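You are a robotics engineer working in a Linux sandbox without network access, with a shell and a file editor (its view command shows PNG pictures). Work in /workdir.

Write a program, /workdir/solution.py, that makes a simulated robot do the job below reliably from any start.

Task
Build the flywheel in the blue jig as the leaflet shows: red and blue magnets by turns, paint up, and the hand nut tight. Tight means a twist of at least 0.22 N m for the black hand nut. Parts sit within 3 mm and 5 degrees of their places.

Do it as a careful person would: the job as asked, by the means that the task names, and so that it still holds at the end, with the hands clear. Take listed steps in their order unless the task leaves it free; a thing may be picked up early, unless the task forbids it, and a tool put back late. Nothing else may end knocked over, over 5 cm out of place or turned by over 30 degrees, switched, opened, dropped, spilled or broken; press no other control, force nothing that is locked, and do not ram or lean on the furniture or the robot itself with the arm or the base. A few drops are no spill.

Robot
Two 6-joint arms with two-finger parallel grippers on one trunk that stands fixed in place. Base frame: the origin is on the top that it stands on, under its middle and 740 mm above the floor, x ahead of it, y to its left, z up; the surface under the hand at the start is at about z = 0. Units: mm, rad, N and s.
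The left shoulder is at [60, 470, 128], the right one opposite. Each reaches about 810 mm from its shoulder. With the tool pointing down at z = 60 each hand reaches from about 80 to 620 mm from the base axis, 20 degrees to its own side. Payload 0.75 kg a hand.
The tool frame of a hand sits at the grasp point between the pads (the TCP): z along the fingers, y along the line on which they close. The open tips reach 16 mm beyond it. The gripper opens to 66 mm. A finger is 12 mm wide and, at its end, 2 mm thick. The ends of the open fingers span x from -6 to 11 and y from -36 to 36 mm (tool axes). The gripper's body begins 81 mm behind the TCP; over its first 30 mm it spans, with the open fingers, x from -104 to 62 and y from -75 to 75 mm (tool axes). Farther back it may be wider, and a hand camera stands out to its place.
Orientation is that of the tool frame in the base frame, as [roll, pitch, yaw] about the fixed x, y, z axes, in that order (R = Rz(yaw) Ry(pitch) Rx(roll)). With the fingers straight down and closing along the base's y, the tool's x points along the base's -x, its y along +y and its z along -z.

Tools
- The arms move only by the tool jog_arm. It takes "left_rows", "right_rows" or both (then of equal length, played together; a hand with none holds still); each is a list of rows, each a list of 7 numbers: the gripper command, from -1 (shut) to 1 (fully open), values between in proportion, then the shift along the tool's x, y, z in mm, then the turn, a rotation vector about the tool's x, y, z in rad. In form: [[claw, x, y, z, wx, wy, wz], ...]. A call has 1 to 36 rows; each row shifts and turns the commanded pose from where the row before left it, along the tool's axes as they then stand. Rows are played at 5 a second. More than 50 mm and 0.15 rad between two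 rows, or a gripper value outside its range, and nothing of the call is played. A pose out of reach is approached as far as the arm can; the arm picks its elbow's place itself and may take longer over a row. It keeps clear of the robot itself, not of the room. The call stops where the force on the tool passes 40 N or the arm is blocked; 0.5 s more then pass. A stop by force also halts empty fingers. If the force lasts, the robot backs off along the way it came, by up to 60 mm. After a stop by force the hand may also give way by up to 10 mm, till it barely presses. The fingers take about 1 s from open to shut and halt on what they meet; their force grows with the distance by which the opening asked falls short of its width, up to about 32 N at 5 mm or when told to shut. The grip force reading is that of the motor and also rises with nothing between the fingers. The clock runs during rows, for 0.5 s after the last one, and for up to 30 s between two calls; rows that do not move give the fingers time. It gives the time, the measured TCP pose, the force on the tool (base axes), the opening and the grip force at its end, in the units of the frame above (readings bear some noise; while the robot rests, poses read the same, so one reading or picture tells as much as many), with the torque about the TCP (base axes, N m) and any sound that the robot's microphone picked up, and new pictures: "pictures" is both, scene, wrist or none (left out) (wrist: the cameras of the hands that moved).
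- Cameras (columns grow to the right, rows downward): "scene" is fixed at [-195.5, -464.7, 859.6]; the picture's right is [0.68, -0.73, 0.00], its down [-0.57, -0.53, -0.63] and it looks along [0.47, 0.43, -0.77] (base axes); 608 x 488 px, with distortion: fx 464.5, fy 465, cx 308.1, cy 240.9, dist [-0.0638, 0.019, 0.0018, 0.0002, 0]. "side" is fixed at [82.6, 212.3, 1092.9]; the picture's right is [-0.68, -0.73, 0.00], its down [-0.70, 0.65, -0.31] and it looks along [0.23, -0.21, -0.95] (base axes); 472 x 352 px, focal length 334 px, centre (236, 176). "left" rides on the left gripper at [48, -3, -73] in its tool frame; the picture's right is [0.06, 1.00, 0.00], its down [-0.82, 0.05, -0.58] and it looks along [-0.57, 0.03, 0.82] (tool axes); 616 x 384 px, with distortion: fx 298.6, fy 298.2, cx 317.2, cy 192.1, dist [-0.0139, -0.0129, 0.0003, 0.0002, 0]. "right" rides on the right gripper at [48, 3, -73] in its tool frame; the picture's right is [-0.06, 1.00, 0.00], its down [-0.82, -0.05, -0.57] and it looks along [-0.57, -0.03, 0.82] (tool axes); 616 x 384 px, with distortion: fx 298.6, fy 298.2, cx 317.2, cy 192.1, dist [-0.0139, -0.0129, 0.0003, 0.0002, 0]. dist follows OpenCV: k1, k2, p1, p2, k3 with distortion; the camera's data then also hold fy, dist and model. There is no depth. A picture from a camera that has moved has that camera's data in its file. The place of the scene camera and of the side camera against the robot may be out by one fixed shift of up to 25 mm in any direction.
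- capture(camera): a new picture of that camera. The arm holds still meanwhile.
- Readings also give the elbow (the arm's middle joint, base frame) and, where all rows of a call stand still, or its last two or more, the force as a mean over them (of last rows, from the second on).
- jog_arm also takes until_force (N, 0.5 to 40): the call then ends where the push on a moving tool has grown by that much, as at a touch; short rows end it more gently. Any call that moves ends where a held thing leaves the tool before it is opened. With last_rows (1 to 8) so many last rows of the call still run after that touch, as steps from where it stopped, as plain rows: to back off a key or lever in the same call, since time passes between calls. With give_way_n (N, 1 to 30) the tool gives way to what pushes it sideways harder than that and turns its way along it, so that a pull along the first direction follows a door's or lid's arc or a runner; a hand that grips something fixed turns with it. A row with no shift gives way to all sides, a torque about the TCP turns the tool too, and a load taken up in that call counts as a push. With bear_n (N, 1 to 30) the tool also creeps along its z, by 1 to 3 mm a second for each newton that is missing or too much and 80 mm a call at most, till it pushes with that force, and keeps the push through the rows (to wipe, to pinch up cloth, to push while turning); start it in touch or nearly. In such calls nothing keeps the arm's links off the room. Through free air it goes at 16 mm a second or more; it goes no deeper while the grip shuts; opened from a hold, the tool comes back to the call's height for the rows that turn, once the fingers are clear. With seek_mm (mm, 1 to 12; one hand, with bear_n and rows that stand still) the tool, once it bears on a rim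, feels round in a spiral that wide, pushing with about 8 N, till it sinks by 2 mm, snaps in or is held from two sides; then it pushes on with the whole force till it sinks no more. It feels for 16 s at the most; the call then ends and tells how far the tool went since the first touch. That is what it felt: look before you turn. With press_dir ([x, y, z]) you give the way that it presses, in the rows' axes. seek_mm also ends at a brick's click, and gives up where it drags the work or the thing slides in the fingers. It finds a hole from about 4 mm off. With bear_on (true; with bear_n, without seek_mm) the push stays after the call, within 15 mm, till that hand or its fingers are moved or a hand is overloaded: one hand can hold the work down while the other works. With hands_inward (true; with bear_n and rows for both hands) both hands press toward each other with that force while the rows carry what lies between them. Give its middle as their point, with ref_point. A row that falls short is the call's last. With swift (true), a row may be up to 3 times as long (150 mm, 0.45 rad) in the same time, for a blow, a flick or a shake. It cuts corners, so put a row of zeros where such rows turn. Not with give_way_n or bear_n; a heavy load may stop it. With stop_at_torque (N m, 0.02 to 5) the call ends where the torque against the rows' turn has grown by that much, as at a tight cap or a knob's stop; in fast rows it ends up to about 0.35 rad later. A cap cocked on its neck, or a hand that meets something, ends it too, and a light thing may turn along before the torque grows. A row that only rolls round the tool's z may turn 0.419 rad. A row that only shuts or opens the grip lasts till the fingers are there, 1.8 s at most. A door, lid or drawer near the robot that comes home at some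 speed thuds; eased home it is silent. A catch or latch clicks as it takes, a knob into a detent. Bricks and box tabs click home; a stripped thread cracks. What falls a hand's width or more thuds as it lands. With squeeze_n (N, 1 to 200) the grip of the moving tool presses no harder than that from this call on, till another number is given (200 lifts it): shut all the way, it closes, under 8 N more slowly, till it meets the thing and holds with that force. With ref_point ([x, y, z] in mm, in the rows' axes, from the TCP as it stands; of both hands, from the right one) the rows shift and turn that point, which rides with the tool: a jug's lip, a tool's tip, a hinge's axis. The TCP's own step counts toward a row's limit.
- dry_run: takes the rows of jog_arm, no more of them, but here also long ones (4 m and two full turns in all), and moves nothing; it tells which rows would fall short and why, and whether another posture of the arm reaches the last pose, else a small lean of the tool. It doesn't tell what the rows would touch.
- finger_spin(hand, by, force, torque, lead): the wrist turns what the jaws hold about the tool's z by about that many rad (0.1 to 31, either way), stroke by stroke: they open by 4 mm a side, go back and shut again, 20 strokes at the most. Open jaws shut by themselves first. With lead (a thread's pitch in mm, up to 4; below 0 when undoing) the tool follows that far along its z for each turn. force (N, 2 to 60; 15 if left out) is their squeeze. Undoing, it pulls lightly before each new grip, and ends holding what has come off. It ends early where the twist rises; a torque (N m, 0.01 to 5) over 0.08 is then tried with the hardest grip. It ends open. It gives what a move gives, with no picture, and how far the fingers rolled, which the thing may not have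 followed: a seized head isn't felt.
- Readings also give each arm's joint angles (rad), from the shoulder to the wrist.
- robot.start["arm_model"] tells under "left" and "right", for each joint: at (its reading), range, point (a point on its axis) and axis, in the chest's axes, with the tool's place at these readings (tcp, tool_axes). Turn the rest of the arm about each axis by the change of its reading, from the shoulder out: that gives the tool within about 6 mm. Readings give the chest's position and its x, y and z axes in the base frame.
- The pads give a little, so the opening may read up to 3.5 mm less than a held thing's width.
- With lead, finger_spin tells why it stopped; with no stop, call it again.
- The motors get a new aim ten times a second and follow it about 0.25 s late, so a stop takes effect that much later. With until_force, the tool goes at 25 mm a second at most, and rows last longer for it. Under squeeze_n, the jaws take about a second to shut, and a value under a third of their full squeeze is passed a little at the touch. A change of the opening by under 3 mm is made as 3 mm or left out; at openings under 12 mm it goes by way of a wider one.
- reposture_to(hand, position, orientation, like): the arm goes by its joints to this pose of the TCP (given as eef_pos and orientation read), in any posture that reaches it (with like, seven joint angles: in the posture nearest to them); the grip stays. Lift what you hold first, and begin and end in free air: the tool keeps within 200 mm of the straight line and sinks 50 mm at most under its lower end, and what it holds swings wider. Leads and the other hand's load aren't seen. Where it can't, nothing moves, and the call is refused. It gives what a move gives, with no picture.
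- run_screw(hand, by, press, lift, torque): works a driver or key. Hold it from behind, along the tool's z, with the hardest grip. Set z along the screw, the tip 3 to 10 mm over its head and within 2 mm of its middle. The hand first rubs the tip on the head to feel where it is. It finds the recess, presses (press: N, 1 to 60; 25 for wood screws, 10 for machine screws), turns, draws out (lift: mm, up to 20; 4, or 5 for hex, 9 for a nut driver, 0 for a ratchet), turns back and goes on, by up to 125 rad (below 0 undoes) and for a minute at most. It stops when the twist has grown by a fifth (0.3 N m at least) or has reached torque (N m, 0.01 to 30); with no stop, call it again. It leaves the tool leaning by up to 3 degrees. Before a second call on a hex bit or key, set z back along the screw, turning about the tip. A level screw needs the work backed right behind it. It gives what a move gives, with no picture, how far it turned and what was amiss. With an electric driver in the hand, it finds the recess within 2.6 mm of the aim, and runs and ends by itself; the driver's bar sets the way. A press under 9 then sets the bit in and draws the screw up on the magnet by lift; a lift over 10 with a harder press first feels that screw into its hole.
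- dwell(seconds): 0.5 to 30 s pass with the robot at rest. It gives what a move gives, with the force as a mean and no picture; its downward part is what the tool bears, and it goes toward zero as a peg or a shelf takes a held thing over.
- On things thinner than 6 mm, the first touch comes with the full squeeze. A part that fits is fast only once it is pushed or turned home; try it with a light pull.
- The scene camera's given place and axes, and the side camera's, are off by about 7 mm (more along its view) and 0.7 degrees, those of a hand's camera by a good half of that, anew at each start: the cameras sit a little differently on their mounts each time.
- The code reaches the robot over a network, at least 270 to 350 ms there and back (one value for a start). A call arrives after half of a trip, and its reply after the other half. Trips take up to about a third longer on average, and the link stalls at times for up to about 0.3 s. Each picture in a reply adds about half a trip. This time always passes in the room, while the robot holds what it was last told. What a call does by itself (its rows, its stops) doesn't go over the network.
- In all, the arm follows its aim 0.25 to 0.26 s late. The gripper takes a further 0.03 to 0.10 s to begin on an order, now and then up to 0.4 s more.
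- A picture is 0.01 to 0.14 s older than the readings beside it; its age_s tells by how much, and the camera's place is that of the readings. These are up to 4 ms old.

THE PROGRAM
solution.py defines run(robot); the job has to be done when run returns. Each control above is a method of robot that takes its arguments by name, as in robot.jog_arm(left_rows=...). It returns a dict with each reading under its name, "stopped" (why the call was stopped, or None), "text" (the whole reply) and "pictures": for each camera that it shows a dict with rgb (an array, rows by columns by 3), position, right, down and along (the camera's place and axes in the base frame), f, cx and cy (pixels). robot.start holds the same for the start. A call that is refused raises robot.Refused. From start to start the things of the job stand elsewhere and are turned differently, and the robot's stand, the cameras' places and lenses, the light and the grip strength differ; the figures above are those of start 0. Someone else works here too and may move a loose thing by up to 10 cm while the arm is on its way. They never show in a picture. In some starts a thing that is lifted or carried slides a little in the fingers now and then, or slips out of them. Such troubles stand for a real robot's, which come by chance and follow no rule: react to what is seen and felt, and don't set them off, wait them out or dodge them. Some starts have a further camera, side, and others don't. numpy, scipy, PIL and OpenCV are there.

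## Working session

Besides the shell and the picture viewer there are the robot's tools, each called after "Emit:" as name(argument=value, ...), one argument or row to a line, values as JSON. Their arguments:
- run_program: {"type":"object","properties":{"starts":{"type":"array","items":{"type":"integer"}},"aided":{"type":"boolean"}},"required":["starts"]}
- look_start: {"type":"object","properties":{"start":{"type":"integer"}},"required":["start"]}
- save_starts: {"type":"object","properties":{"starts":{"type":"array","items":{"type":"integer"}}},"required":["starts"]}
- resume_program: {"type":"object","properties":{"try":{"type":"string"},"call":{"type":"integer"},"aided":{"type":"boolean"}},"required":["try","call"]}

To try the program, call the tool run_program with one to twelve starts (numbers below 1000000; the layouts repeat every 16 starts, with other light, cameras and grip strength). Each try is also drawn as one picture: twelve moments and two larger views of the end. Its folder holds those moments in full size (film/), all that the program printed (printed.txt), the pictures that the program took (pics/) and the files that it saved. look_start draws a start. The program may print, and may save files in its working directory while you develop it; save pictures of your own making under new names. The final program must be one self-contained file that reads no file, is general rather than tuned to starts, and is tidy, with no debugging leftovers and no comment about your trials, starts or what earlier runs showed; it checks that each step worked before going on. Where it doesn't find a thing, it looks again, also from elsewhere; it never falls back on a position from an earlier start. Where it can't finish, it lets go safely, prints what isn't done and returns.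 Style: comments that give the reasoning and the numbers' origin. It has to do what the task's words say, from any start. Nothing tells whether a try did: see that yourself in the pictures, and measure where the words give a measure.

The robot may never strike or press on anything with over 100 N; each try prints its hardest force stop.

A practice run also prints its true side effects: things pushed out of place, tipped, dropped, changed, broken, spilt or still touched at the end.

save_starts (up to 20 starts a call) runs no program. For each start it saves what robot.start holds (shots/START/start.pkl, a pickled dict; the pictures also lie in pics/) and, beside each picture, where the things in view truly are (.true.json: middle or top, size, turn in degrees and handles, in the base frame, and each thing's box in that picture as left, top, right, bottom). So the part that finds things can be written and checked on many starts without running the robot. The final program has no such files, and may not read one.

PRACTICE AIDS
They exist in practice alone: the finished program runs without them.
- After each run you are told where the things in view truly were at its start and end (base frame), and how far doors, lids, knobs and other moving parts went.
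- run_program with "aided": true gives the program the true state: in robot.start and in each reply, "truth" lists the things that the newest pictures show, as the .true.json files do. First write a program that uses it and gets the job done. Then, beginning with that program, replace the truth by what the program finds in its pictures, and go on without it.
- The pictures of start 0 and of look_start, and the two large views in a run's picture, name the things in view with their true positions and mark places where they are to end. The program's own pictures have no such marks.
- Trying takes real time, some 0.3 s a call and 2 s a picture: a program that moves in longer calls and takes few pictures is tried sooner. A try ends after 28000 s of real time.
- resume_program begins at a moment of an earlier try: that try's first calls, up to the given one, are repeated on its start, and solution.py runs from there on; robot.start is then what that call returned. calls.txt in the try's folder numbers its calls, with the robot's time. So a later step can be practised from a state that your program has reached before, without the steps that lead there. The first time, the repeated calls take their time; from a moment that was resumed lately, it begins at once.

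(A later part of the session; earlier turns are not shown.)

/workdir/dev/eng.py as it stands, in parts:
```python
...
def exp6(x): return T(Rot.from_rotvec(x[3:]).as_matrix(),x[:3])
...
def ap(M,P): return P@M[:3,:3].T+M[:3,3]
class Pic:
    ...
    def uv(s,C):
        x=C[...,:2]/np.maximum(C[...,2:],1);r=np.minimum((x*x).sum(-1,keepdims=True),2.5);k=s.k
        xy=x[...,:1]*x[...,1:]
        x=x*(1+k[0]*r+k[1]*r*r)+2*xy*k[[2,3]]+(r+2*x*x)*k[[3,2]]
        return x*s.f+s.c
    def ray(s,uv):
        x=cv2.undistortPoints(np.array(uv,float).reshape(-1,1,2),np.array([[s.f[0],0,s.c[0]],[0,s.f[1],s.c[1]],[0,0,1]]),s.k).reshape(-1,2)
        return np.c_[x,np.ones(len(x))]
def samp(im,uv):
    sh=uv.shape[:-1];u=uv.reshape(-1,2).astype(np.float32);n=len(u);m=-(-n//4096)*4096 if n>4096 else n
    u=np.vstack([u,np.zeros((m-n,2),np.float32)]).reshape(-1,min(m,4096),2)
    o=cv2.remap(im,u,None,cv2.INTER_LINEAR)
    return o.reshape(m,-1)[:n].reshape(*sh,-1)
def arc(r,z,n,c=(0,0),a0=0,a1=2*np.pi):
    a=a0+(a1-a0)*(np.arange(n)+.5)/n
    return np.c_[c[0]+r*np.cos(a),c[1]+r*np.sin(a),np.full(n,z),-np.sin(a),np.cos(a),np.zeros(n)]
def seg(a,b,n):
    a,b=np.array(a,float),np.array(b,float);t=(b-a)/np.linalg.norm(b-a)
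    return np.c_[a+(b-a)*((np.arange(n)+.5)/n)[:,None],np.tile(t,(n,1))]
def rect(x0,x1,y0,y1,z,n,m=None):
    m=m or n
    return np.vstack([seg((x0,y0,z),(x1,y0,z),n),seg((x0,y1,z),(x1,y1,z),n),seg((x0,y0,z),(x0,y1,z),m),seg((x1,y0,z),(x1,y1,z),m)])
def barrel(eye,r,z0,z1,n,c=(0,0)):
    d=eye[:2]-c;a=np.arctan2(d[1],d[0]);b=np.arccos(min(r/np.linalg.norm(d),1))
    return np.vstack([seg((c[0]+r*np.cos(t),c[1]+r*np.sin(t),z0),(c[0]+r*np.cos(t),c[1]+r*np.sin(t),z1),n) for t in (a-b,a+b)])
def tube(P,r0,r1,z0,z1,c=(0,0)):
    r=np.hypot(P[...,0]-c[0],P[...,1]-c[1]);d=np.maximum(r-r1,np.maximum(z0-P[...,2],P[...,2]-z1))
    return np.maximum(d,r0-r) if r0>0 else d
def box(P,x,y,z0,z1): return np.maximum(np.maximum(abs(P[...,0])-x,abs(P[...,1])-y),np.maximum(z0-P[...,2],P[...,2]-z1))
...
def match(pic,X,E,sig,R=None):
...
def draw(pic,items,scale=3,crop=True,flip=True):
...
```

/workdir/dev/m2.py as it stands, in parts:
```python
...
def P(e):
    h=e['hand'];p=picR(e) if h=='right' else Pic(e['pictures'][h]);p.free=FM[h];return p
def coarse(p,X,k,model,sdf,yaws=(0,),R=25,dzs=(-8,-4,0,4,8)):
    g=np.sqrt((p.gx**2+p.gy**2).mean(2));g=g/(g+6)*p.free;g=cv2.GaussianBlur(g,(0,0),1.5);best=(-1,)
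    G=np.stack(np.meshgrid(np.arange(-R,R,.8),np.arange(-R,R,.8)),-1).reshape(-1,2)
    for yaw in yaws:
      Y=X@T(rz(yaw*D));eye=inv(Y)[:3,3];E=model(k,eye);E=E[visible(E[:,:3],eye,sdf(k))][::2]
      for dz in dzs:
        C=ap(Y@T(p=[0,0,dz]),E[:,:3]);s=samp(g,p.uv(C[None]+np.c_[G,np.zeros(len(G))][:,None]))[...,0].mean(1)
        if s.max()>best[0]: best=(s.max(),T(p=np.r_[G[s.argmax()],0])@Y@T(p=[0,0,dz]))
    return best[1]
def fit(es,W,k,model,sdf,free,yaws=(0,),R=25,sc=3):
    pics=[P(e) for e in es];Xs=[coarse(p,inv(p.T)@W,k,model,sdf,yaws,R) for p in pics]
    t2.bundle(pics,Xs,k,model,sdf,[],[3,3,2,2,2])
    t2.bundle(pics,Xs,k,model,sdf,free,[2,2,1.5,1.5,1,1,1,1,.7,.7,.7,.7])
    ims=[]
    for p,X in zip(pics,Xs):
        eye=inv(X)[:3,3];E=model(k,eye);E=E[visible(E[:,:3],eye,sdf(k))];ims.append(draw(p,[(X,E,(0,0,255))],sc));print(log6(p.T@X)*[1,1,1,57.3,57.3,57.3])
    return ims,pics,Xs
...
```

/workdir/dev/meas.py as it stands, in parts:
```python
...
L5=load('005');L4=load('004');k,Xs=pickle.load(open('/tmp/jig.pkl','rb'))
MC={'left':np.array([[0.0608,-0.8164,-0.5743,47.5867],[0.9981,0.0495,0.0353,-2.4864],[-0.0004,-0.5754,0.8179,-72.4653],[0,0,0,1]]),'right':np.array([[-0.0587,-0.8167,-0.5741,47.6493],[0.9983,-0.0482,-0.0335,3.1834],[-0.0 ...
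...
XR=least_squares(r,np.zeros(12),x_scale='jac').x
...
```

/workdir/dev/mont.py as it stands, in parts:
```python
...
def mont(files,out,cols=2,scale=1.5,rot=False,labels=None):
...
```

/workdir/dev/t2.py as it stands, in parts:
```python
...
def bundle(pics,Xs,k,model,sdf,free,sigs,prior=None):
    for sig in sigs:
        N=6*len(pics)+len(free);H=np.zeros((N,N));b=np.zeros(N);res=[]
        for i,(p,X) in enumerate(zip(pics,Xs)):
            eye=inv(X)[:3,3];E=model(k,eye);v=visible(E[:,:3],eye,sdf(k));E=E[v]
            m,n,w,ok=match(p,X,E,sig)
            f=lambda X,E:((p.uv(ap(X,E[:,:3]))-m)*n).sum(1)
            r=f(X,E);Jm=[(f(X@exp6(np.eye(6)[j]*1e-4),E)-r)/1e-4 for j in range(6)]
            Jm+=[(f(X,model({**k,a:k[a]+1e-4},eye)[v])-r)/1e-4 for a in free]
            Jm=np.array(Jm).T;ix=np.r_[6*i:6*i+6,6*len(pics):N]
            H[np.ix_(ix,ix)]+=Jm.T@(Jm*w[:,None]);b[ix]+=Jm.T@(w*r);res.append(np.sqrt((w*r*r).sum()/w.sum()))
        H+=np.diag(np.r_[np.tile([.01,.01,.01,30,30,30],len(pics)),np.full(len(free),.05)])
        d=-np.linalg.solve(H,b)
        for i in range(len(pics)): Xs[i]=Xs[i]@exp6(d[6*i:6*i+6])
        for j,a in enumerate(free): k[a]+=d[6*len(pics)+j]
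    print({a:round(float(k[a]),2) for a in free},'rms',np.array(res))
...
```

```bash
cd /workdir
cd dev; python3 - <<'E'
from m2 import *
ims=[]
for i in range(30,36):
    im=L5[i]['pictures']['right']['rgb'][...,::-1];ims.append((255*(im/255.)**.55).astype(np.uint8));print(L5[i]['right_grip_width'])
mont(ims,'/tmp/m.png',3,1)
def crop(e,W,r,sc=7):
    p=P(e);u=p.uv(ap(inv(p.T),np.array([W],float)))[0].astype(int);im=p.rgb[max(u[1]-r,0):u[1]+r,max(u[0]-r,0):u[0]+r,::-1][::-1,::-1];return cv2.resize(im,(2*r*sc,2*r*sc),interpolation=cv2.INTER_CUBIC)
ims=[crop(L4[12],[503,-369,11],40,6) ,crop(L5[45],[246,-328,11],40,6),crop(L4[10],[246,-328,11],40,6),crop(L5[47],[503,-369,11],40,6)]
idx=np.argsort([P(e).T[2,3]/np.linalg.norm(P(e).T[:3,3]-[330,0,0]) for e in L5[:30]])[:4]
ims+=[crop(L5[i],[330,0,55],80,3) for i in idx];print(idx)
mont(ims,'/tmp/m1.png',4,1)
E
```

```text
65.9
49.9
33.0
16.0
6.1
0.0
[ 0  8 24 19]
```

View /tmp/m.png

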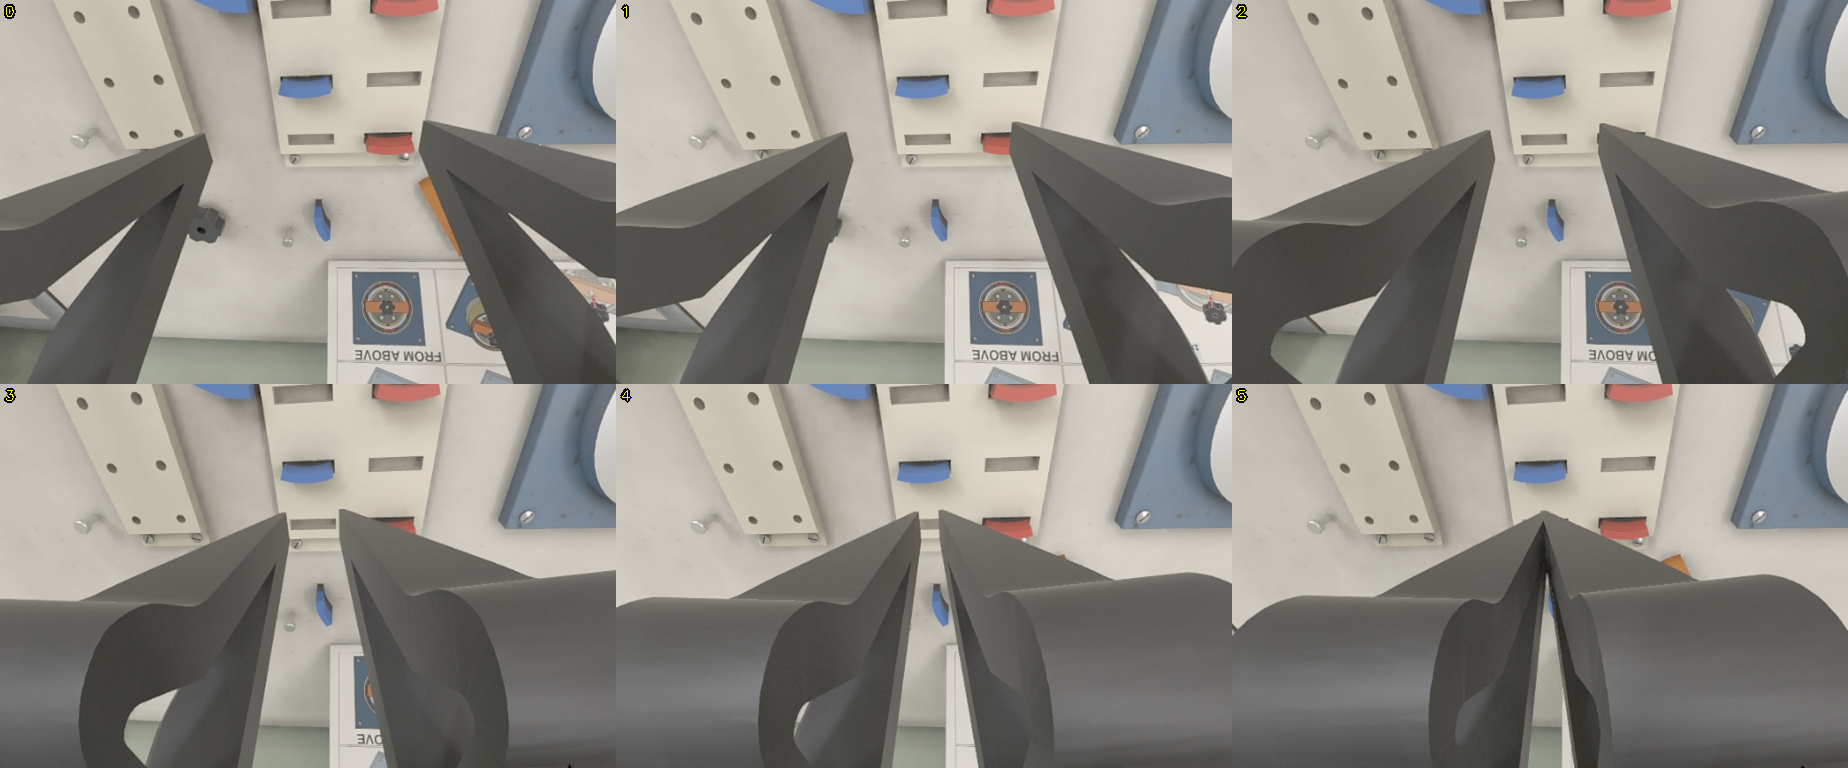

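View /tmp/m1.png

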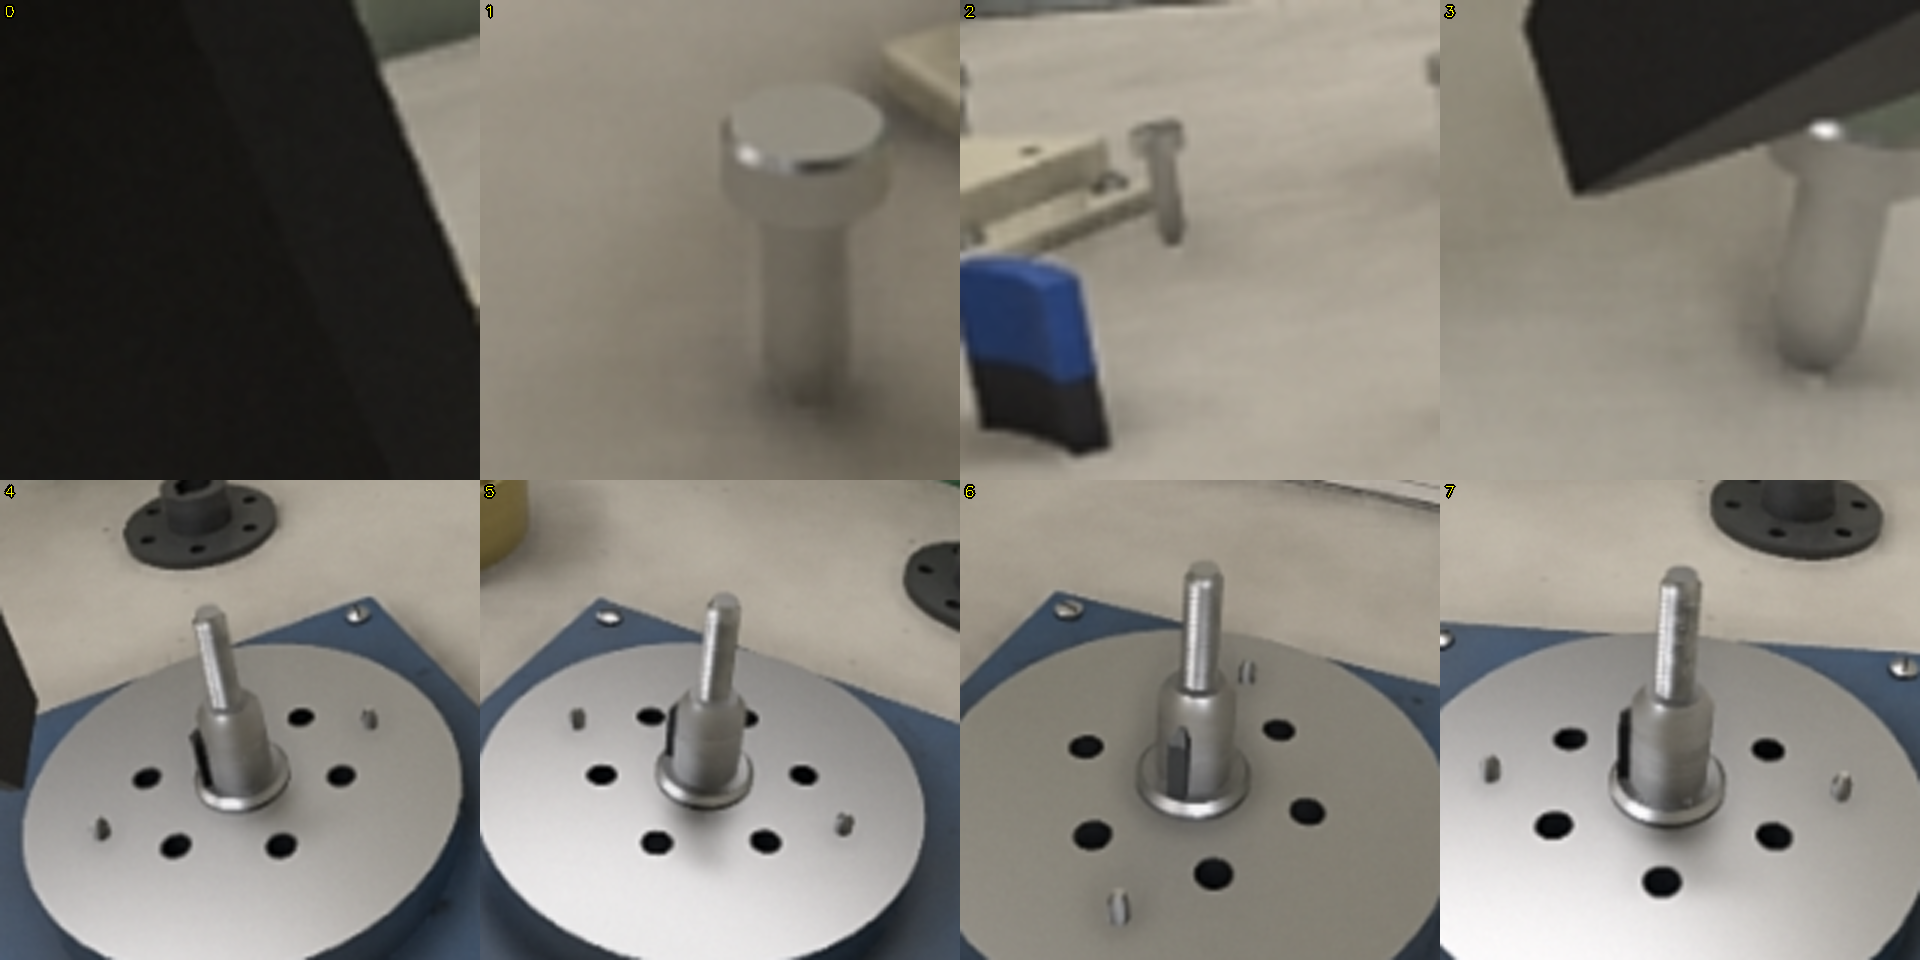

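```bash
cd /workdir/dev; cat > m5.py <<'E'
from m2 import *
from meas import MC,XR
from scipy.optimize import least_squares
K0=dict(xn=7.4,xf=-2.3,zt=15.5,zf=15.5,th=1.5,an=.25,af=.3,ay=.25,yin=0,yi2=0.03,ao=.25,y0=0)
def model(k,w):
    E=[]
    for s in(-1,1):
        y=k['y0']+s*(w/2+k['yin']);zt=k['zt'];l=45
        E+=[seg((k['xf'],y,k['zf']),(k['xn'],y,zt),8),seg((k['xf'],y,k['zf']),(k['xf']-k['af']*l,y+s*k['yi2']*l,zt-l),25),
            seg((k['xn'],y+s*k['th'],zt),(k['xn']+k['an']*35,y+s*(k['th']+k['ay']*35),zt-35),25),seg((k['xn'],y,zt),(k['xn'],y+s*k['th'],zt),2)]
        E+=[seg((k['xn'],y,zt),(k['xn']+k['an']*30,y+s*k['yi2']*30,zt-30),15)]
    return np.vstack(E)
X=inv(MC['right']@exp6(XR[6:]));print(inv(X))
data=[(L5[i]['right_grip_width'],Pic(L5[i]['pictures']['right'])) for i in (30,31,32,33,34,40,44,46)]
k=dict(K0);names=[a for a in k if a!='ao']
for sig in (12,10,8,6,4,3,2,2,1.5,1,1,.7,.7):
    M=[match(p,X,model(k,w),sig) for w,p in data]
    def r(x):
        kk={**k,**dict(zip(names,x))}
        return np.concatenate([((p.uv(ap(X,model(kk,w)[:,:3]))-m)*n).sum(1)*np.sqrt(ww) for (w,p),(m,n,ww,ok) in zip(data,M)]+[(x-[K0[a] for a in names])*.1])
    s=least_squares(r,[k[a] for a in names],x_scale='jac');k.update(zip(names,s.x))
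print({a:round(float(v),3) for a,v in k.items()},np.sqrt((s.fun**2).mean()))
ims=[]
for w,p in data[:5]:
    p.rgb=(255*(p.rgb/255.)**.55).astype(np.uint8);ims.append(draw(p,[(X,model(k,w),(0,0,255))],2,False,False)[180:640,150:1080])
mont(ims,'/tmp/m.png',2,1)
E
python3 m5.py
cat > m6.py <<'E'
from m2 import *
ims=[]
k=dict(ro=51.3,ri=45.3,a=18.8,h=24,hp=12)
def m(k,eye):
    a=k['a']*D;c=(-48.3,0);E=[arc(k[r],z,14,c,-a,a) for r in('ro','ri') for z in(0,k['hp'],k['h'])]
    for s in(-1,1):
        p=lambda r,z:(c[0]+r*np.cos(a),s*r*np.sin(a),z)
        E+=[seg(p(k['ri'],z),p(k['ro'],z),3) for z in(0,k['hp'],k['h'])]+[seg(p(k[r],0),p(k[r],k['h']),10) for r in('ro','ri')]
    return np.vstack(E)
s=lambda k:lambda P:np.maximum(tube(P,k['ri'],k['ro'],0,k['h'],(-48.3,0)),abs(P[...,1])*np.cos(k['a']*D)-(P[...,0]+48.3)*np.sin(k['a']*D))
ims+=fit(L5[40:44],T(rz(-100*D),[181,-236,0]),k,m,s,['ro','ri','a','hp'],(-3,0,3),R=6,sc=4)[0]
k=dict(rh=5.5,h=22,hb=17.5,rs=3,rt=5,hc=21.4)
m=lambda k,eye:np.vstack([arc(k['rt'],k['h'],30),barrel(eye,k['rh'],k['hb'],21.4,4),arc(k['rh'],k['hb'],30),barrel(eye,k['rs'],3,k['hb'],10)])
s=lambda k:lambda P:np.minimum.reduce([tube(P,0,k['rh'],k['hb'],21.4),tube(P,0,k['rt'],k['hb'],22),tube(P,0,k['rs'],0,k['hb'])])
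ims+=fit([L5[44],L5[45],L4[9]],T(p=[246,-328,0]),k,m,s,['hb','rs','rt'],R=4,sc=7)[0]
k=dict(L=50.5,w=12,h=12,rh=4.4)
def m(k,eye):
    x=np.sqrt(k['L']**2-k['w']**2);a=np.arcsin(k['w']/k['L']);E=[arc(k['rh'],k['h'],20)]
    for z in(0,k['h']): E+=[seg((-x,s*k['w'],z),(x,s*k['w'],z),25) for s in(-1,1)]+[arc(k['L'],z,8,(0,0),b-a,b+a) for b in(0,np.pi)]
    return np.vstack(E)
s=lambda k:lambda P:np.maximum(tube(P,0,k['L'],0,k['h']),abs(P[...,1])-k['w'])
def ground(e,u,z):
    p=P(e);d=p.T[:3,:3]@p.ray([u])[0];return p.T[:3,3]+d*(z-p.T[2,3])/d[2]
b=ground(L5[48],(615-308,383-212),12);b2=ground(L5[48],(615-290,383-312),12);print(b,b2)
ims+=fit([L5[48],L5[49],L4[13]],T(rz(np.arctan2(*(b2-b)[[1,0]])),[*b[:2],0]),k,m,s,['w','h','rh'],(-3,0,3),R=6,sc=3)[0]
k=dict(r=18,h=22,hb=8,rh=4,Rn=19,rn=5,an=15,rb=8)
def m(k,eye):
    E=[arc(k['rh'],k['h'],20),barrel(eye,k['rb'],0,k['hb'],4),arc(k['rb'],0,20)]
    for a in np.arange(0,360,60)*D:
        for z in(k['h'],k['hb']): E+=[arc(k['r'],z,6,(0,0),a-13*D,a+13*D),arc(k['rn'],z,7,(k['Rn']*np.cos(a+30*D),k['Rn']*np.sin(a+30*D)),a+(210-60)*D,a+(210+60)*D)]
    return np.vstack(E)
def s(k):
    def f(P):
        d=tube(P,0,k['r'],k['hb'],k['h'])
        for a in np.arange(30,360,60)*D: d=np.maximum(d,k['rn']-np.hypot(P[...,0]-k['Rn']*np.cos(a),P[...,1]-k['Rn']*np.sin(a)))
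        return np.minimum(d,tube(P,0,k['rb'],0,k['hb']))
    return f
b=ground(L5[46],(615-280,383-258),22);print(b)
o=fit([L5[46],L5[47],L4[11]],T(p=[*b[:2],0]),k,m,s,['r','hb','rh','Rn','rn','rb'],np.arange(0,60,4),R=6,sc=4);ims+=o[0]
mont(ims,'/tmp/m1.png',5,1)
E
python3 m6.py
```

```text
[[ -0.06  -0.81  -0.58  44.56]
 [  1.    -0.05  -0.03   3.01]
 [ -0.    -0.58   0.81 -69.94]
 [  0.     0.     0.     1.  ]]
{'xn': 8.744, 'xf': -1.26, 'zt': 14.098, 'zf': 14.14, 'th': 1.626, 'an': 0.197, 'af': 0.36, 'ay': 0.457, 'yin': -0.12, 'yi2': 0.101, 'ao': 0.25, 'y0': -0.535} 0.23761709769044564
{} rms [1.12 0.37 0.67 1.24]
{'ro': 51.99, 'ri': 45.88, 'a': 18.42, 'hp': 10.96} rms [0.52 0.12 0.1  0.44]
[ 188.4  -236.08    6.01    5.41    3.54  -97.46]
[ 187.98 -243.98    3.44   -0.      0.29  -99.32]
[ 186.57 -243.74    1.78    0.02   -0.07  -99.33]
[ 185.31 -242.33   -8.3    -1.83    5.31  -99.76]
{} rms [1.59 1.16  nan]
{'hb': 16.29, 'rs': 2.34, 'rt': 5.89} rms [0.61 0.37  nan]
[ 259.04 -330.43  -14.08   -2.82  -19.35  -12.5 ]
[ 264.38 -307.91  -24.64   -0.62    1.77   -0.29]
[ 241.25 -327.1   -10.94    0.      0.      0.  ]
[488.75 -94.74  12.  ] [ 445.78 -121.51   12.  ]
{} rms [0.1  0.31  nan]
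{'w': 12.06, 'h': 12.25, 'rh': 4.38} rms [0.09 0.16  nan]
[ 486.79  -95.86    3.9    -0.32    0.21 -149.07]
[ 487.54  -95.97    3.29    0.29   -0.71 -149.12]
[ 481.55  -90.92  -10.36    0.      0.   -151.09]
[ 484.43 -327.12   22.  ]
{} rms [0.82 1.42  nan]
{'r': 18.88, 'hb': 9.36, 'rh': 4.41, 'Rn': 22.31, 'rn': 6.85, 'rb': 9.06} rms [0.14 0.54  nan]
[ 484.83 -326.86   -0.35    0.44    0.02   17.8 ]
[ 489.89 -317.17  -10.8     3.64   -8.27   46.6 ]
[ 477.59 -322.42   -9.76    0.      0.      0.  ]/workdir/dev/t2.py:38: RuntimeWarning: invalid value encountered in scalar divide
  H[np.ix_(ix,ix)]+=Jm.T@(Jm*w[:,None]);b[ix]+=Jm.T@(w*r);res.append(np.sqrt((w*r*r).sum()/w.sum()))
Traceback (most recent call last):
  File "/workdir/dev/m6.py", line 40, in <module>
    mont(ims,'/tmp/m1.png',5,1)
    ~~~~^^^^^^^^^^^^^^^^^^^^^^^
  File "/workdir/dev/mont.py", line 7, in mont
    im=cv2.resize(im,None,fx=scale,fy=scale,interpolation=cv2.INTER_CUBIC if scale>1 else cv2.INTER_AREA)
cv2.error: OpenCV(4.12.0) /io/opencv/modules/imgproc/src/resize.cpp:4208: error: (-215:Assertion failed) !ssize.empty() in function 'resize'
```

View /tmp/m.png

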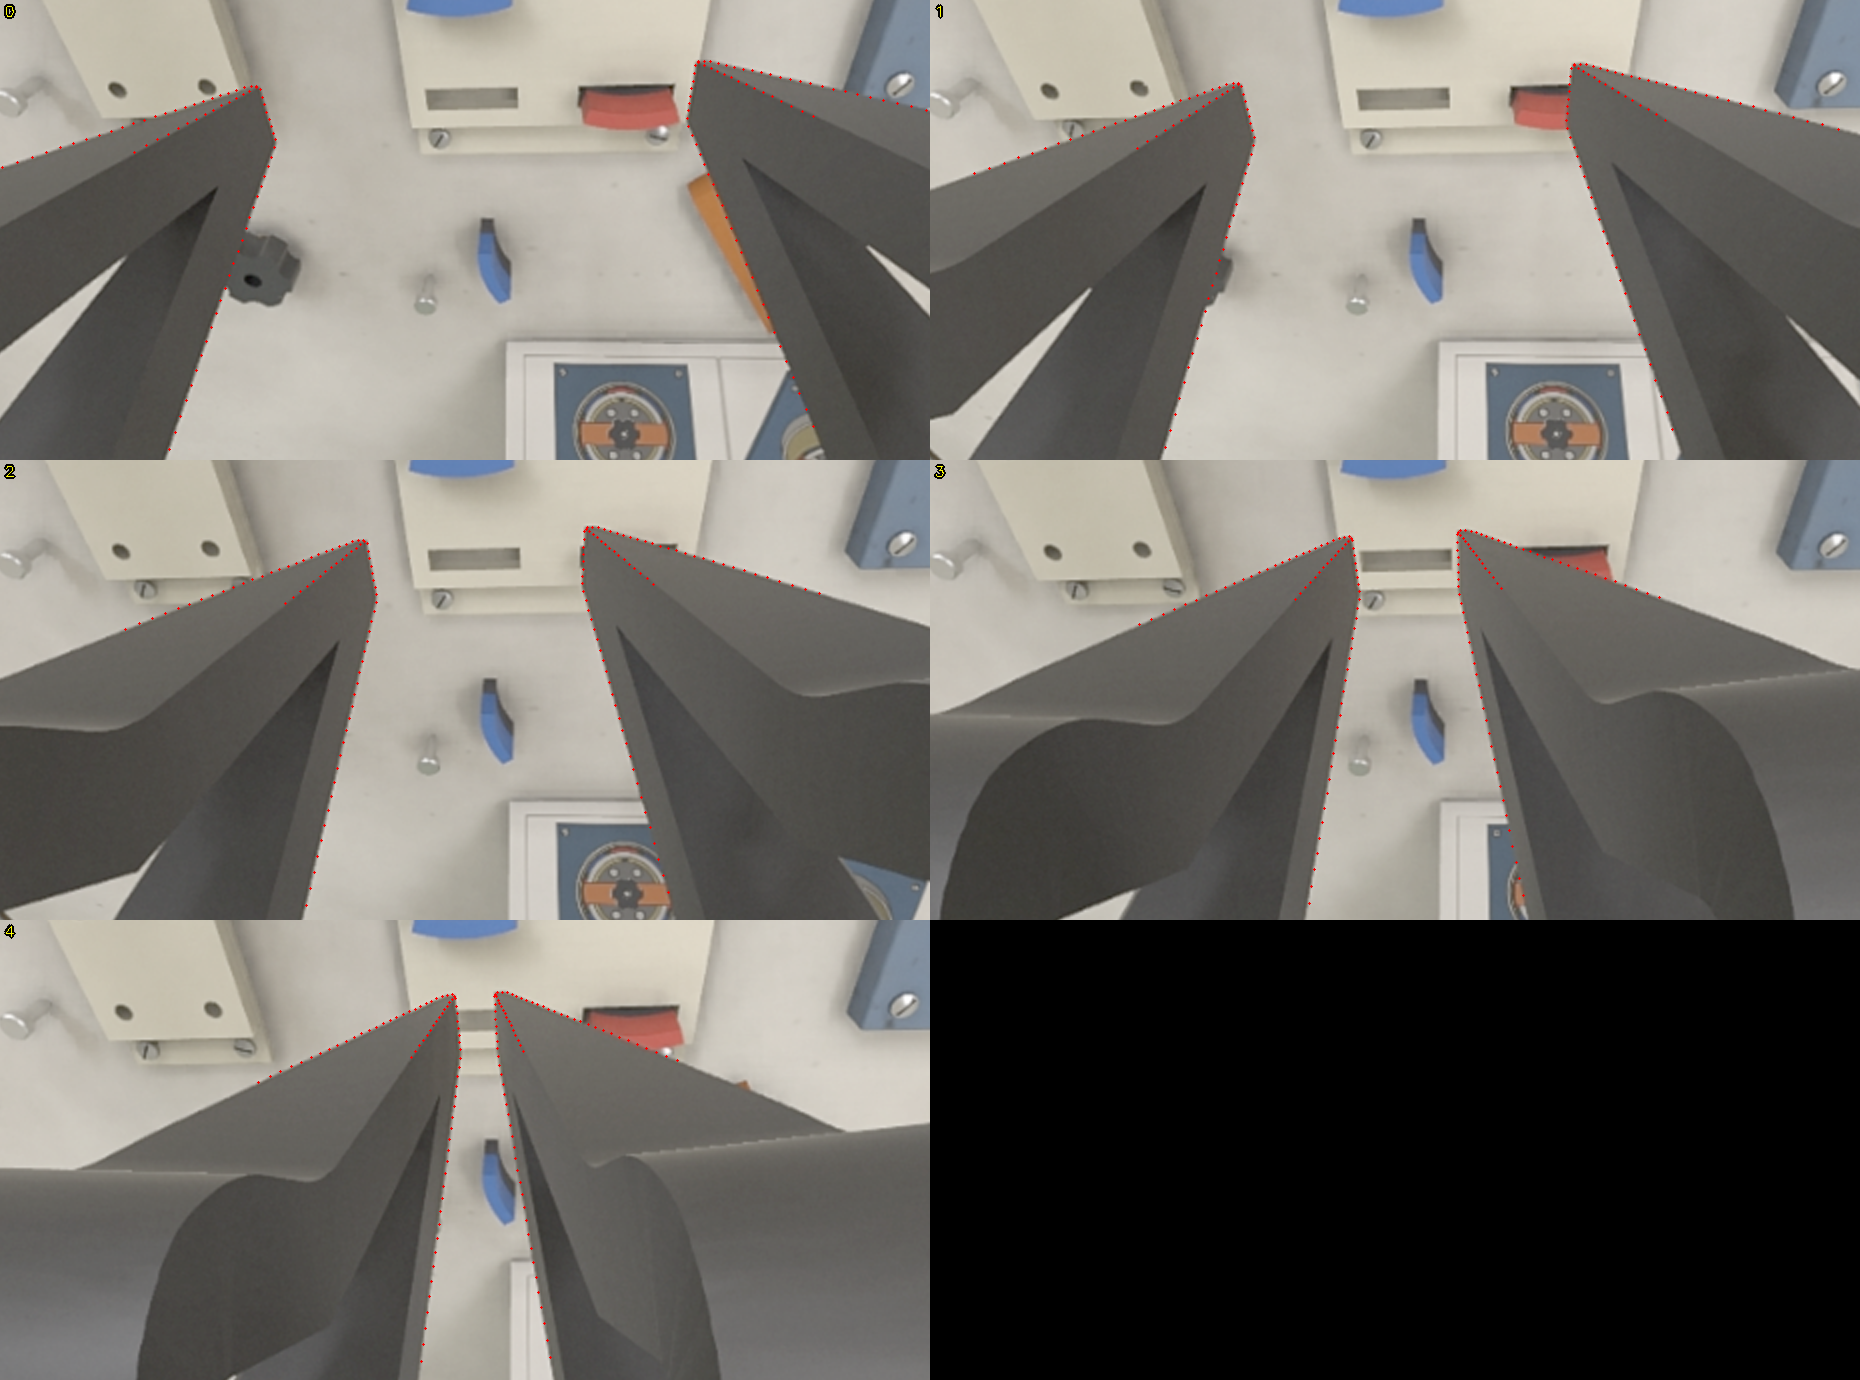

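View /tmp/m1.png

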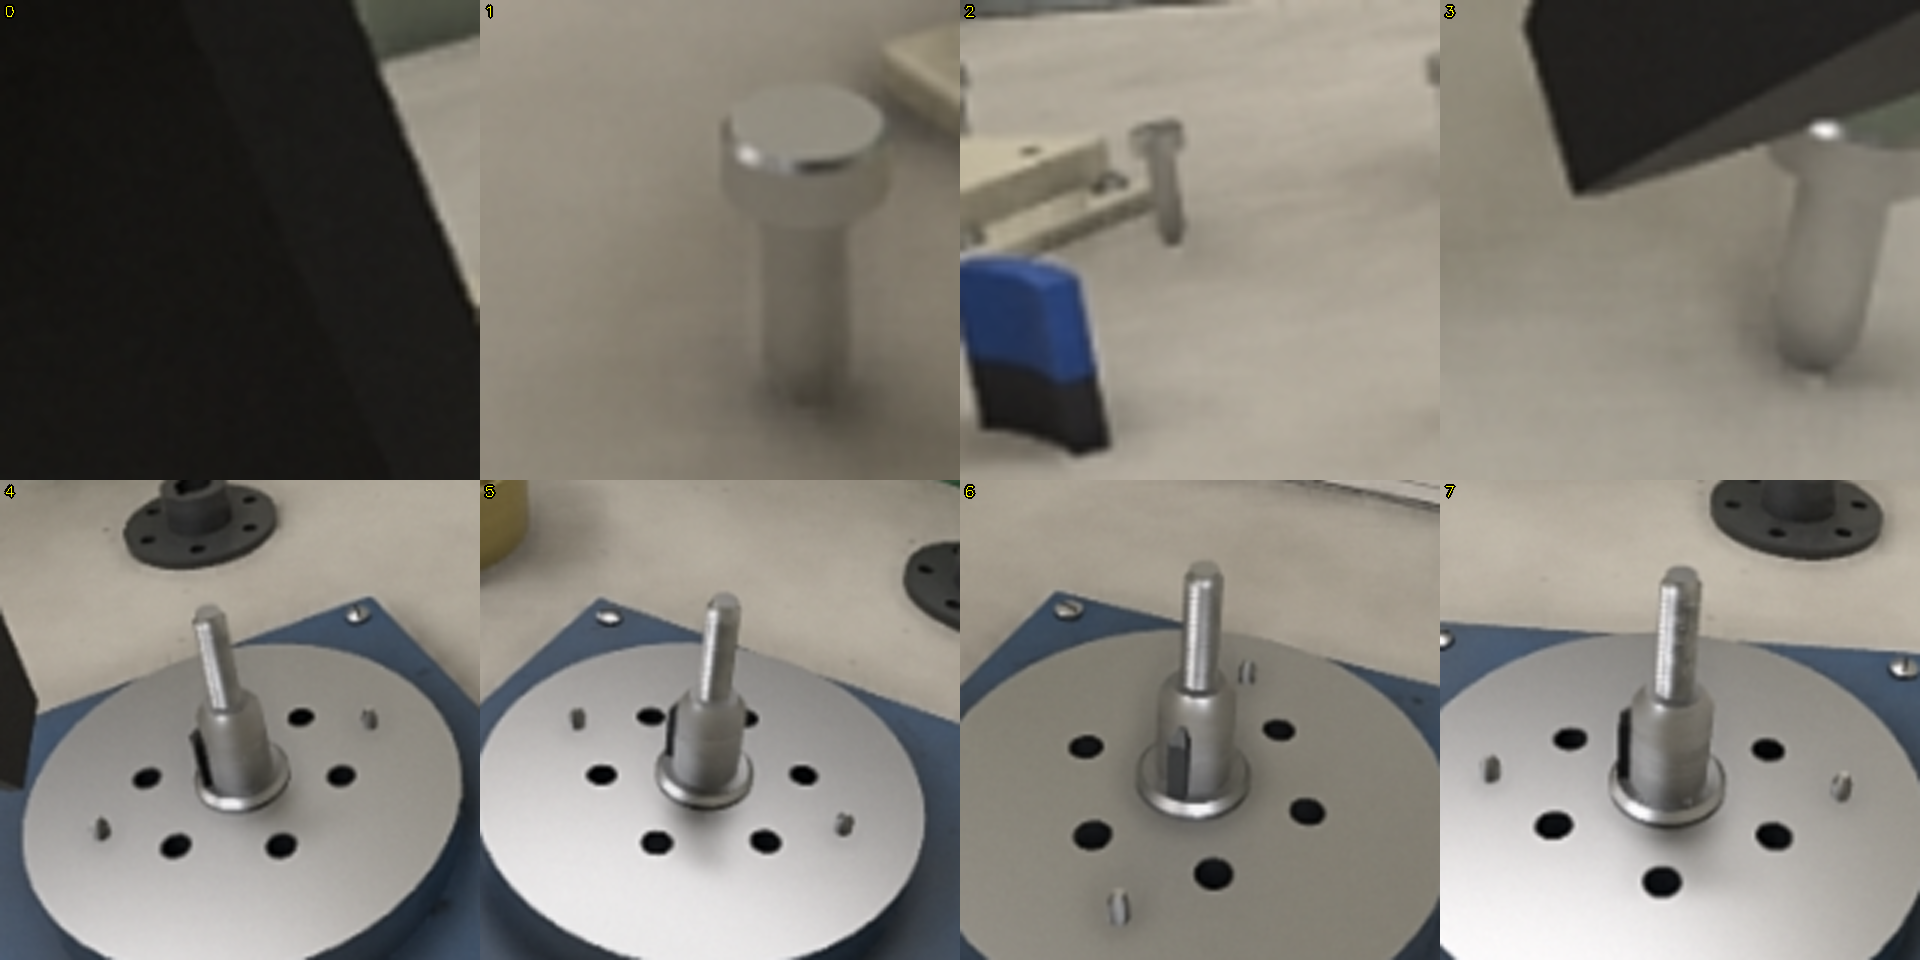

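```bash
cd /workdir/dev; python3 - <<'E'
from m2 import *
from meas import XR
print(XR*1000)
for i in (0,20,36,40,41,42,44,45,46):
    print(i,[(t['name'][:5],t['centre'],t['yaw']) for t in L5[i].get('truth',[]) if t['centre'][1]<-200 and t['centre'][0]<260])
def ground(p,u,z):
    d=p.T[:3,:3]@p.ray([u])[0];return p.T[:3,3]+d*(z-p.T[2,3])/d[2]
for i,u,z in((44,(615-302,383-275),22),(41,(615-268,383-272),24),(40,(615-310,383-290),24),(38,(615-390,383-190),22)):
    print(i,ground(P(L5[i]),u,z),ground(Pic(L5[i]['pictures']['right']),u,z))
E
grep -n "rack\|mag\|riv" /workdir/runs/005_start0/out.txt /workdir/runs/005_start0/printed.txt 2>/dev/null| head -20 | cut -c1-200
```

```text
[   9.77    2.67   -5.85  -80.95   -0.66   28.4     6.98  752.11 4310.15   -8.87    1.08    0.73]
0 [('steel', [104.0, -267.0, 11.0], 154.0), ('steel', [246.0, -328.0, 11.0], 41.0), ('steel', [217.0, -385.0, 11.0], 83.0), ('blue ', [181.0, -236.0, 12.0], -100.0)]
20 [('steel', [104.0, -267.0, 11.0], 154.0), ('steel', [246.0, -328.0, 11.0], 41.0), ('steel', [217.0, -385.0, 11.0], 83.0), ('blue ', [181.0, -236.0, 12.0], -100.0)]
36 [('steel', [104.0, -267.0, 11.0], 154.0), ('steel', [246.0, -328.0, 11.0], 41.0), ('steel', [217.0, -385.0, 11.0], 83.0), ('blue ', [181.0, -236.0, 12.0], -100.0)]
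40 [('steel', [104.0, -267.0, 11.0], 154.0), ('steel', [246.0, -328.0, 11.0], 41.0), ('steel', [217.0, -385.0, 11.0], 83.0), ('blue ', [181.0, -236.0, 12.0], -100.0)]
41 [('steel', [104.0, -267.0, 11.0], 154.0), ('steel', [246.0, -328.0, 11.0], 41.0), ('steel', [217.0, -385.0, 11.0], 83.0), ('blue ', [181.0, -236.0, 12.0], -100.0)]
42 [('steel', [104.0, -267.0, 11.0], 154.0), ('steel', [246.0, -328.0, 11.0], 41.0), ('steel', [217.0, -385.0, 11.0], 83.0), ('blue ', [181.0, -236.0, 12.0], -100.0)]
44 [('steel', [104.0, -267.0, 11.0], 154.0), ('steel', [246.0, -328.0, 11.0], 41.0), ('steel', [217.0, -385.0, 11.0], 83.0), ('blue ', [181.0, -236.0, 12.0], -100.0)]
45 [('steel', [104.0, -267.0, 11.0], 154.0), ('steel', [246.0, -328.0, 11.0], 41.0), ('steel', [217.0, -385.0, 11.0], 83.0), ('blue ', [181.0, -236.0, 12.0], -100.0)]
46 [('steel', [104.0, -267.0, 11.0], 154.0), ('steel', [246.0, -328.0, 11.0], 41.0), ('steel', [217.0, -385.0, 11.0], 83.0), ('blue ', [181.0, -236.0, 12.0], -100.0)]
44 [ 250.83 -336.88   22.  ] [ 238.25 -328.24   22.  ]
41 [ 187.66 -243.47   24.  ] [ 174.71 -242.38   24.  ]
40 [ 185.06 -245.2    24.  ] [ 169.76 -241.03   24.  ]
38 [ 389.38 -394.14   22.  ] [ 372.27 -376.41   22.  ]
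/workdir/runs/005_start0/printed.txt:40:rack r t 151.1 rt 277 cmd [ 329.44 -183.    155.35] err [ 0.26  0.1  -0.25] [ 0.  -0.3 -0.2] F [-8.0, -7.4, -2.5] w 65.9 0.0  
/workdir/runs/005_start0/printed.txt:41:rack r t 154.6 rt 286 cmd [ 324.96 -225.86  116.05] err [ 1.14  1.66 -3.85] [-0.5  0.6 -0. ] F [7.8, 7.9, 0.0] w 65.9 0.0  
/workdir/runs/005_start0/printed.txt:42:rack2 r t 158.0 rt 294 cmd [ 327.17 -323.    105.84] err [3.43 4.3  2.06] [ 0.8 -0.6  0.4] F [1.1, 2.0, 1.3] w 65.9 0.1  
/workdir/runs/005_start0/printed.txt:43:rack2 r t 161.6 rt 302 cmd [ 324.21 -370.13   91.59] err [ 1.49  1.53 -1.29] [0.2 0.6 0.2] F [6.6, 0.9, 1.2] w 65.9 0.1  
/workdir/runs/005_start0/printed.txt:44:mag r t 165.1 rt 308 cmd [ 184.05 -239.     50.26] err [ 3.55 -0.    0.54] [ 0.1 -0.6  0.3] F [-0.9, -2.5, 1.4] w 65.9 0.1  
/workdir/runs/005_start0/printed.txt:45:mag r t 168.5 rt 315 cmd [ 184.48 -233.52   50.26] err [ 3.12 -0.68  0.54] [ 0.  -0.5 -0.1] F [0.3, 1.1, 1.3] w 65.9 0.0  
/workdir/runs/005_start0/printed.txt:46:mag r t 170.9 rt 321 cmd [ 179.72 -260.52   52.82] err [ 2.18  1.02 -0.52] [-0.3 -0.2  0.1] F [5.0, 5.5, 0.3] w 65.9 0.0  
/workdir/runs/005_start0/printed.txt:47:mag r t 174.7 rt 327 cmd [ 190.33 -234.6    58.69] err [ 1.57 -0.9   0.11] [ 0.  -0.4 -0.3] F [-4.2, -6.0, -1.0] w 65.9 0.1  
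/workdir/runs/005_start0/printed.txt:48:riv r t 181.3 rt 339 cmd [ 250.92 -331.     44.63] err [ 1.98  2.4  -0.13] [ 0.1  0.2 -0.1] F [5.3, 3.3, -3.5] w 65.9 0.1  
/workdir/runs/005_start0/printed.txt:49:riv r t 184.7 rt 347 cmd [ 234.68 -353.61   49.54] err [1.22 2.21 0.16] [0.4 0.1 0.1] F [6.9, 1.4, -0.3] w 65.9 0.1  
```

```bash
cd /workdir/dev; python3 - <<'E'
s=open('m6.py').read()
s=s.replace("T(rz(-100*D),[181,-236,0])","T(rz(-99.3*D),[187,-243.7,2])").replace("R=6,sc=4)[0]\nk=dict(rh","R=3,sc=4)[0]\nk=dict(rh").replace("[L5[44],L5[45],L4[9]],T(p=[246,-328,0])","[L5[44],L5[45]],T(p=[250.8,-336.9,0])").replace(",L4[13]]","]").replace(",L4[11]]","]").replace("np.arange(0,60,4),R=6","(18,),R=2").replace("r=18,h=22,hb=8,rh=4,Rn=19,rn=5,an=15,rb=8","r=19,h=22,hb=8,rh=4.4,Rn=21.5,rn=6.2,an=15,rb=8").replace("ro=51.3,ri=45.3,a=18.8,h=24,hp=12","ro=51.5,ri=45.5,a=18.5,h=24,hp=11")
s+='''
ims=[]
k=dict(x=84,y=52,h=14,xf=100,zf=5,sx=5.5,sy=18,zs=6)
def m(k,eye):
    E=[rect(-k['x'],k['x'],-k['y'],k['y'],k['h'],30,20),rect(-k['xf'],k['xf'],-k['y'],k['y'],k['zf'],30,20)]
    E+=[rect(x-k['sx'],x+k['sx'],y-k['sy'],y+k['sy'],k['h'],3,8) for x in(-63,-21,21,63) for y in(-28,28)]
    return np.vstack(E)
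s=lambda k:lambda P:np.minimum(box(P,k['x'],k['y'],0,k['h']),box(P,k['xf'],k['y'],0,k['zf']))
def rectified(e,c,z,r=(120,75),sc=4):
    p=P(e);x,y=np.meshgrid(np.arange(-r[0],r[0],1/sc),np.arange(r[1],-r[1],-1/sc));im=samp(p.rgb,p.uv(ap(inv(p.T),np.stack([x+c[0],y+c[1],0*x+z],-1))))[...,::-1].copy()
    for g in range(-120,121,20): cv2.line(im,((g+r[0])*sc,0),((g+r[0])*sc,12),(0,0,255));cv2.line(im,(0,(r[1]-g)*sc),(12,(r[1]-g)*sc),(0,0,255));cv2.putText(im,str(g),((g+r[0])*sc,24),0,.4,(0,0,255));cv2.putText(im,str(g),(14,(r[1]-g)*sc),0,.4,(0,0,255))
    return im
mont([rectified(L5[36],(330,-180),14),rectified(L5[37],(330,-180),14),rectified(L5[38],(330,-320),14),rectified(L5[44],(330,-320),14)],'/tmp/m.png',2,1)
'''
open('m6.py','w').write(s)
s=open('m2.py').read().replace("dzs=(-8,-4,0,4,8)):","dzs=(-8,-4,0,4,8)):\n    if R<7: dzs=(-2,0,2)");open('m2.py','w').write(s)
s=open('t2.py').read().replace("[.01,.01,.01,30,30,30]","[.1,.1,.1,3000,3000,300]");open('t2.py','w').write(s)
E
python3 m6.py
```

```text
{} rms [0.58 0.12 0.1  0.48]
{'ro': 52.67, 'ri': 46.54, 'a': 18.2, 'hp': 10.96} rms [0.36 0.13 0.11 0.28]
[ 187.3  -244.03    3.08    0.05   -0.29  -99.2 ]
[ 188.1  -243.25    3.23   -0.03    0.27  -99.32]
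[ 186.7  -242.94    1.66   -0.08   -0.15  -99.33]
[ 186.82 -242.5     3.28   -0.35    0.27  -99.42]
{} rms [0.84 0.53]
{'hb': 17.03, 'rs': 2.99, 'rt': 5.33} rms [0.34 0.29]
[ 259.46 -337.81   -9.64   -0.36  -10.37    0.04]
[ 250.26 -333.54   -1.11   -2.14    0.89   -0.  ]
[488.75 -94.74  12.  ] [ 445.78 -121.51   12.  ]
{} rms [0.1  0.31]
{'w': 12.06, 'h': 12.27, 'rh': 4.38} rms [0.09 0.17]
[ 486.8   -95.86    3.87   -0.31    0.2  -149.07]
[ 487.61  -95.97    3.24    0.33   -0.74 -149.11]
[ 484.43 -327.12   22.  ]
{} rms [0.3  1.12]
{'r': 17.92, 'hb': 7.21, 'rh': 4.19, 'Rn': 21.13, 'rn': 6.49, 'rb': 8.77} rms [0.14 0.48]
[ 484.31 -326.68    5.52    0.4     0.09   17.8 ]
[ 480.09 -329.67   -0.3     2.6     1.44   18.86]
```

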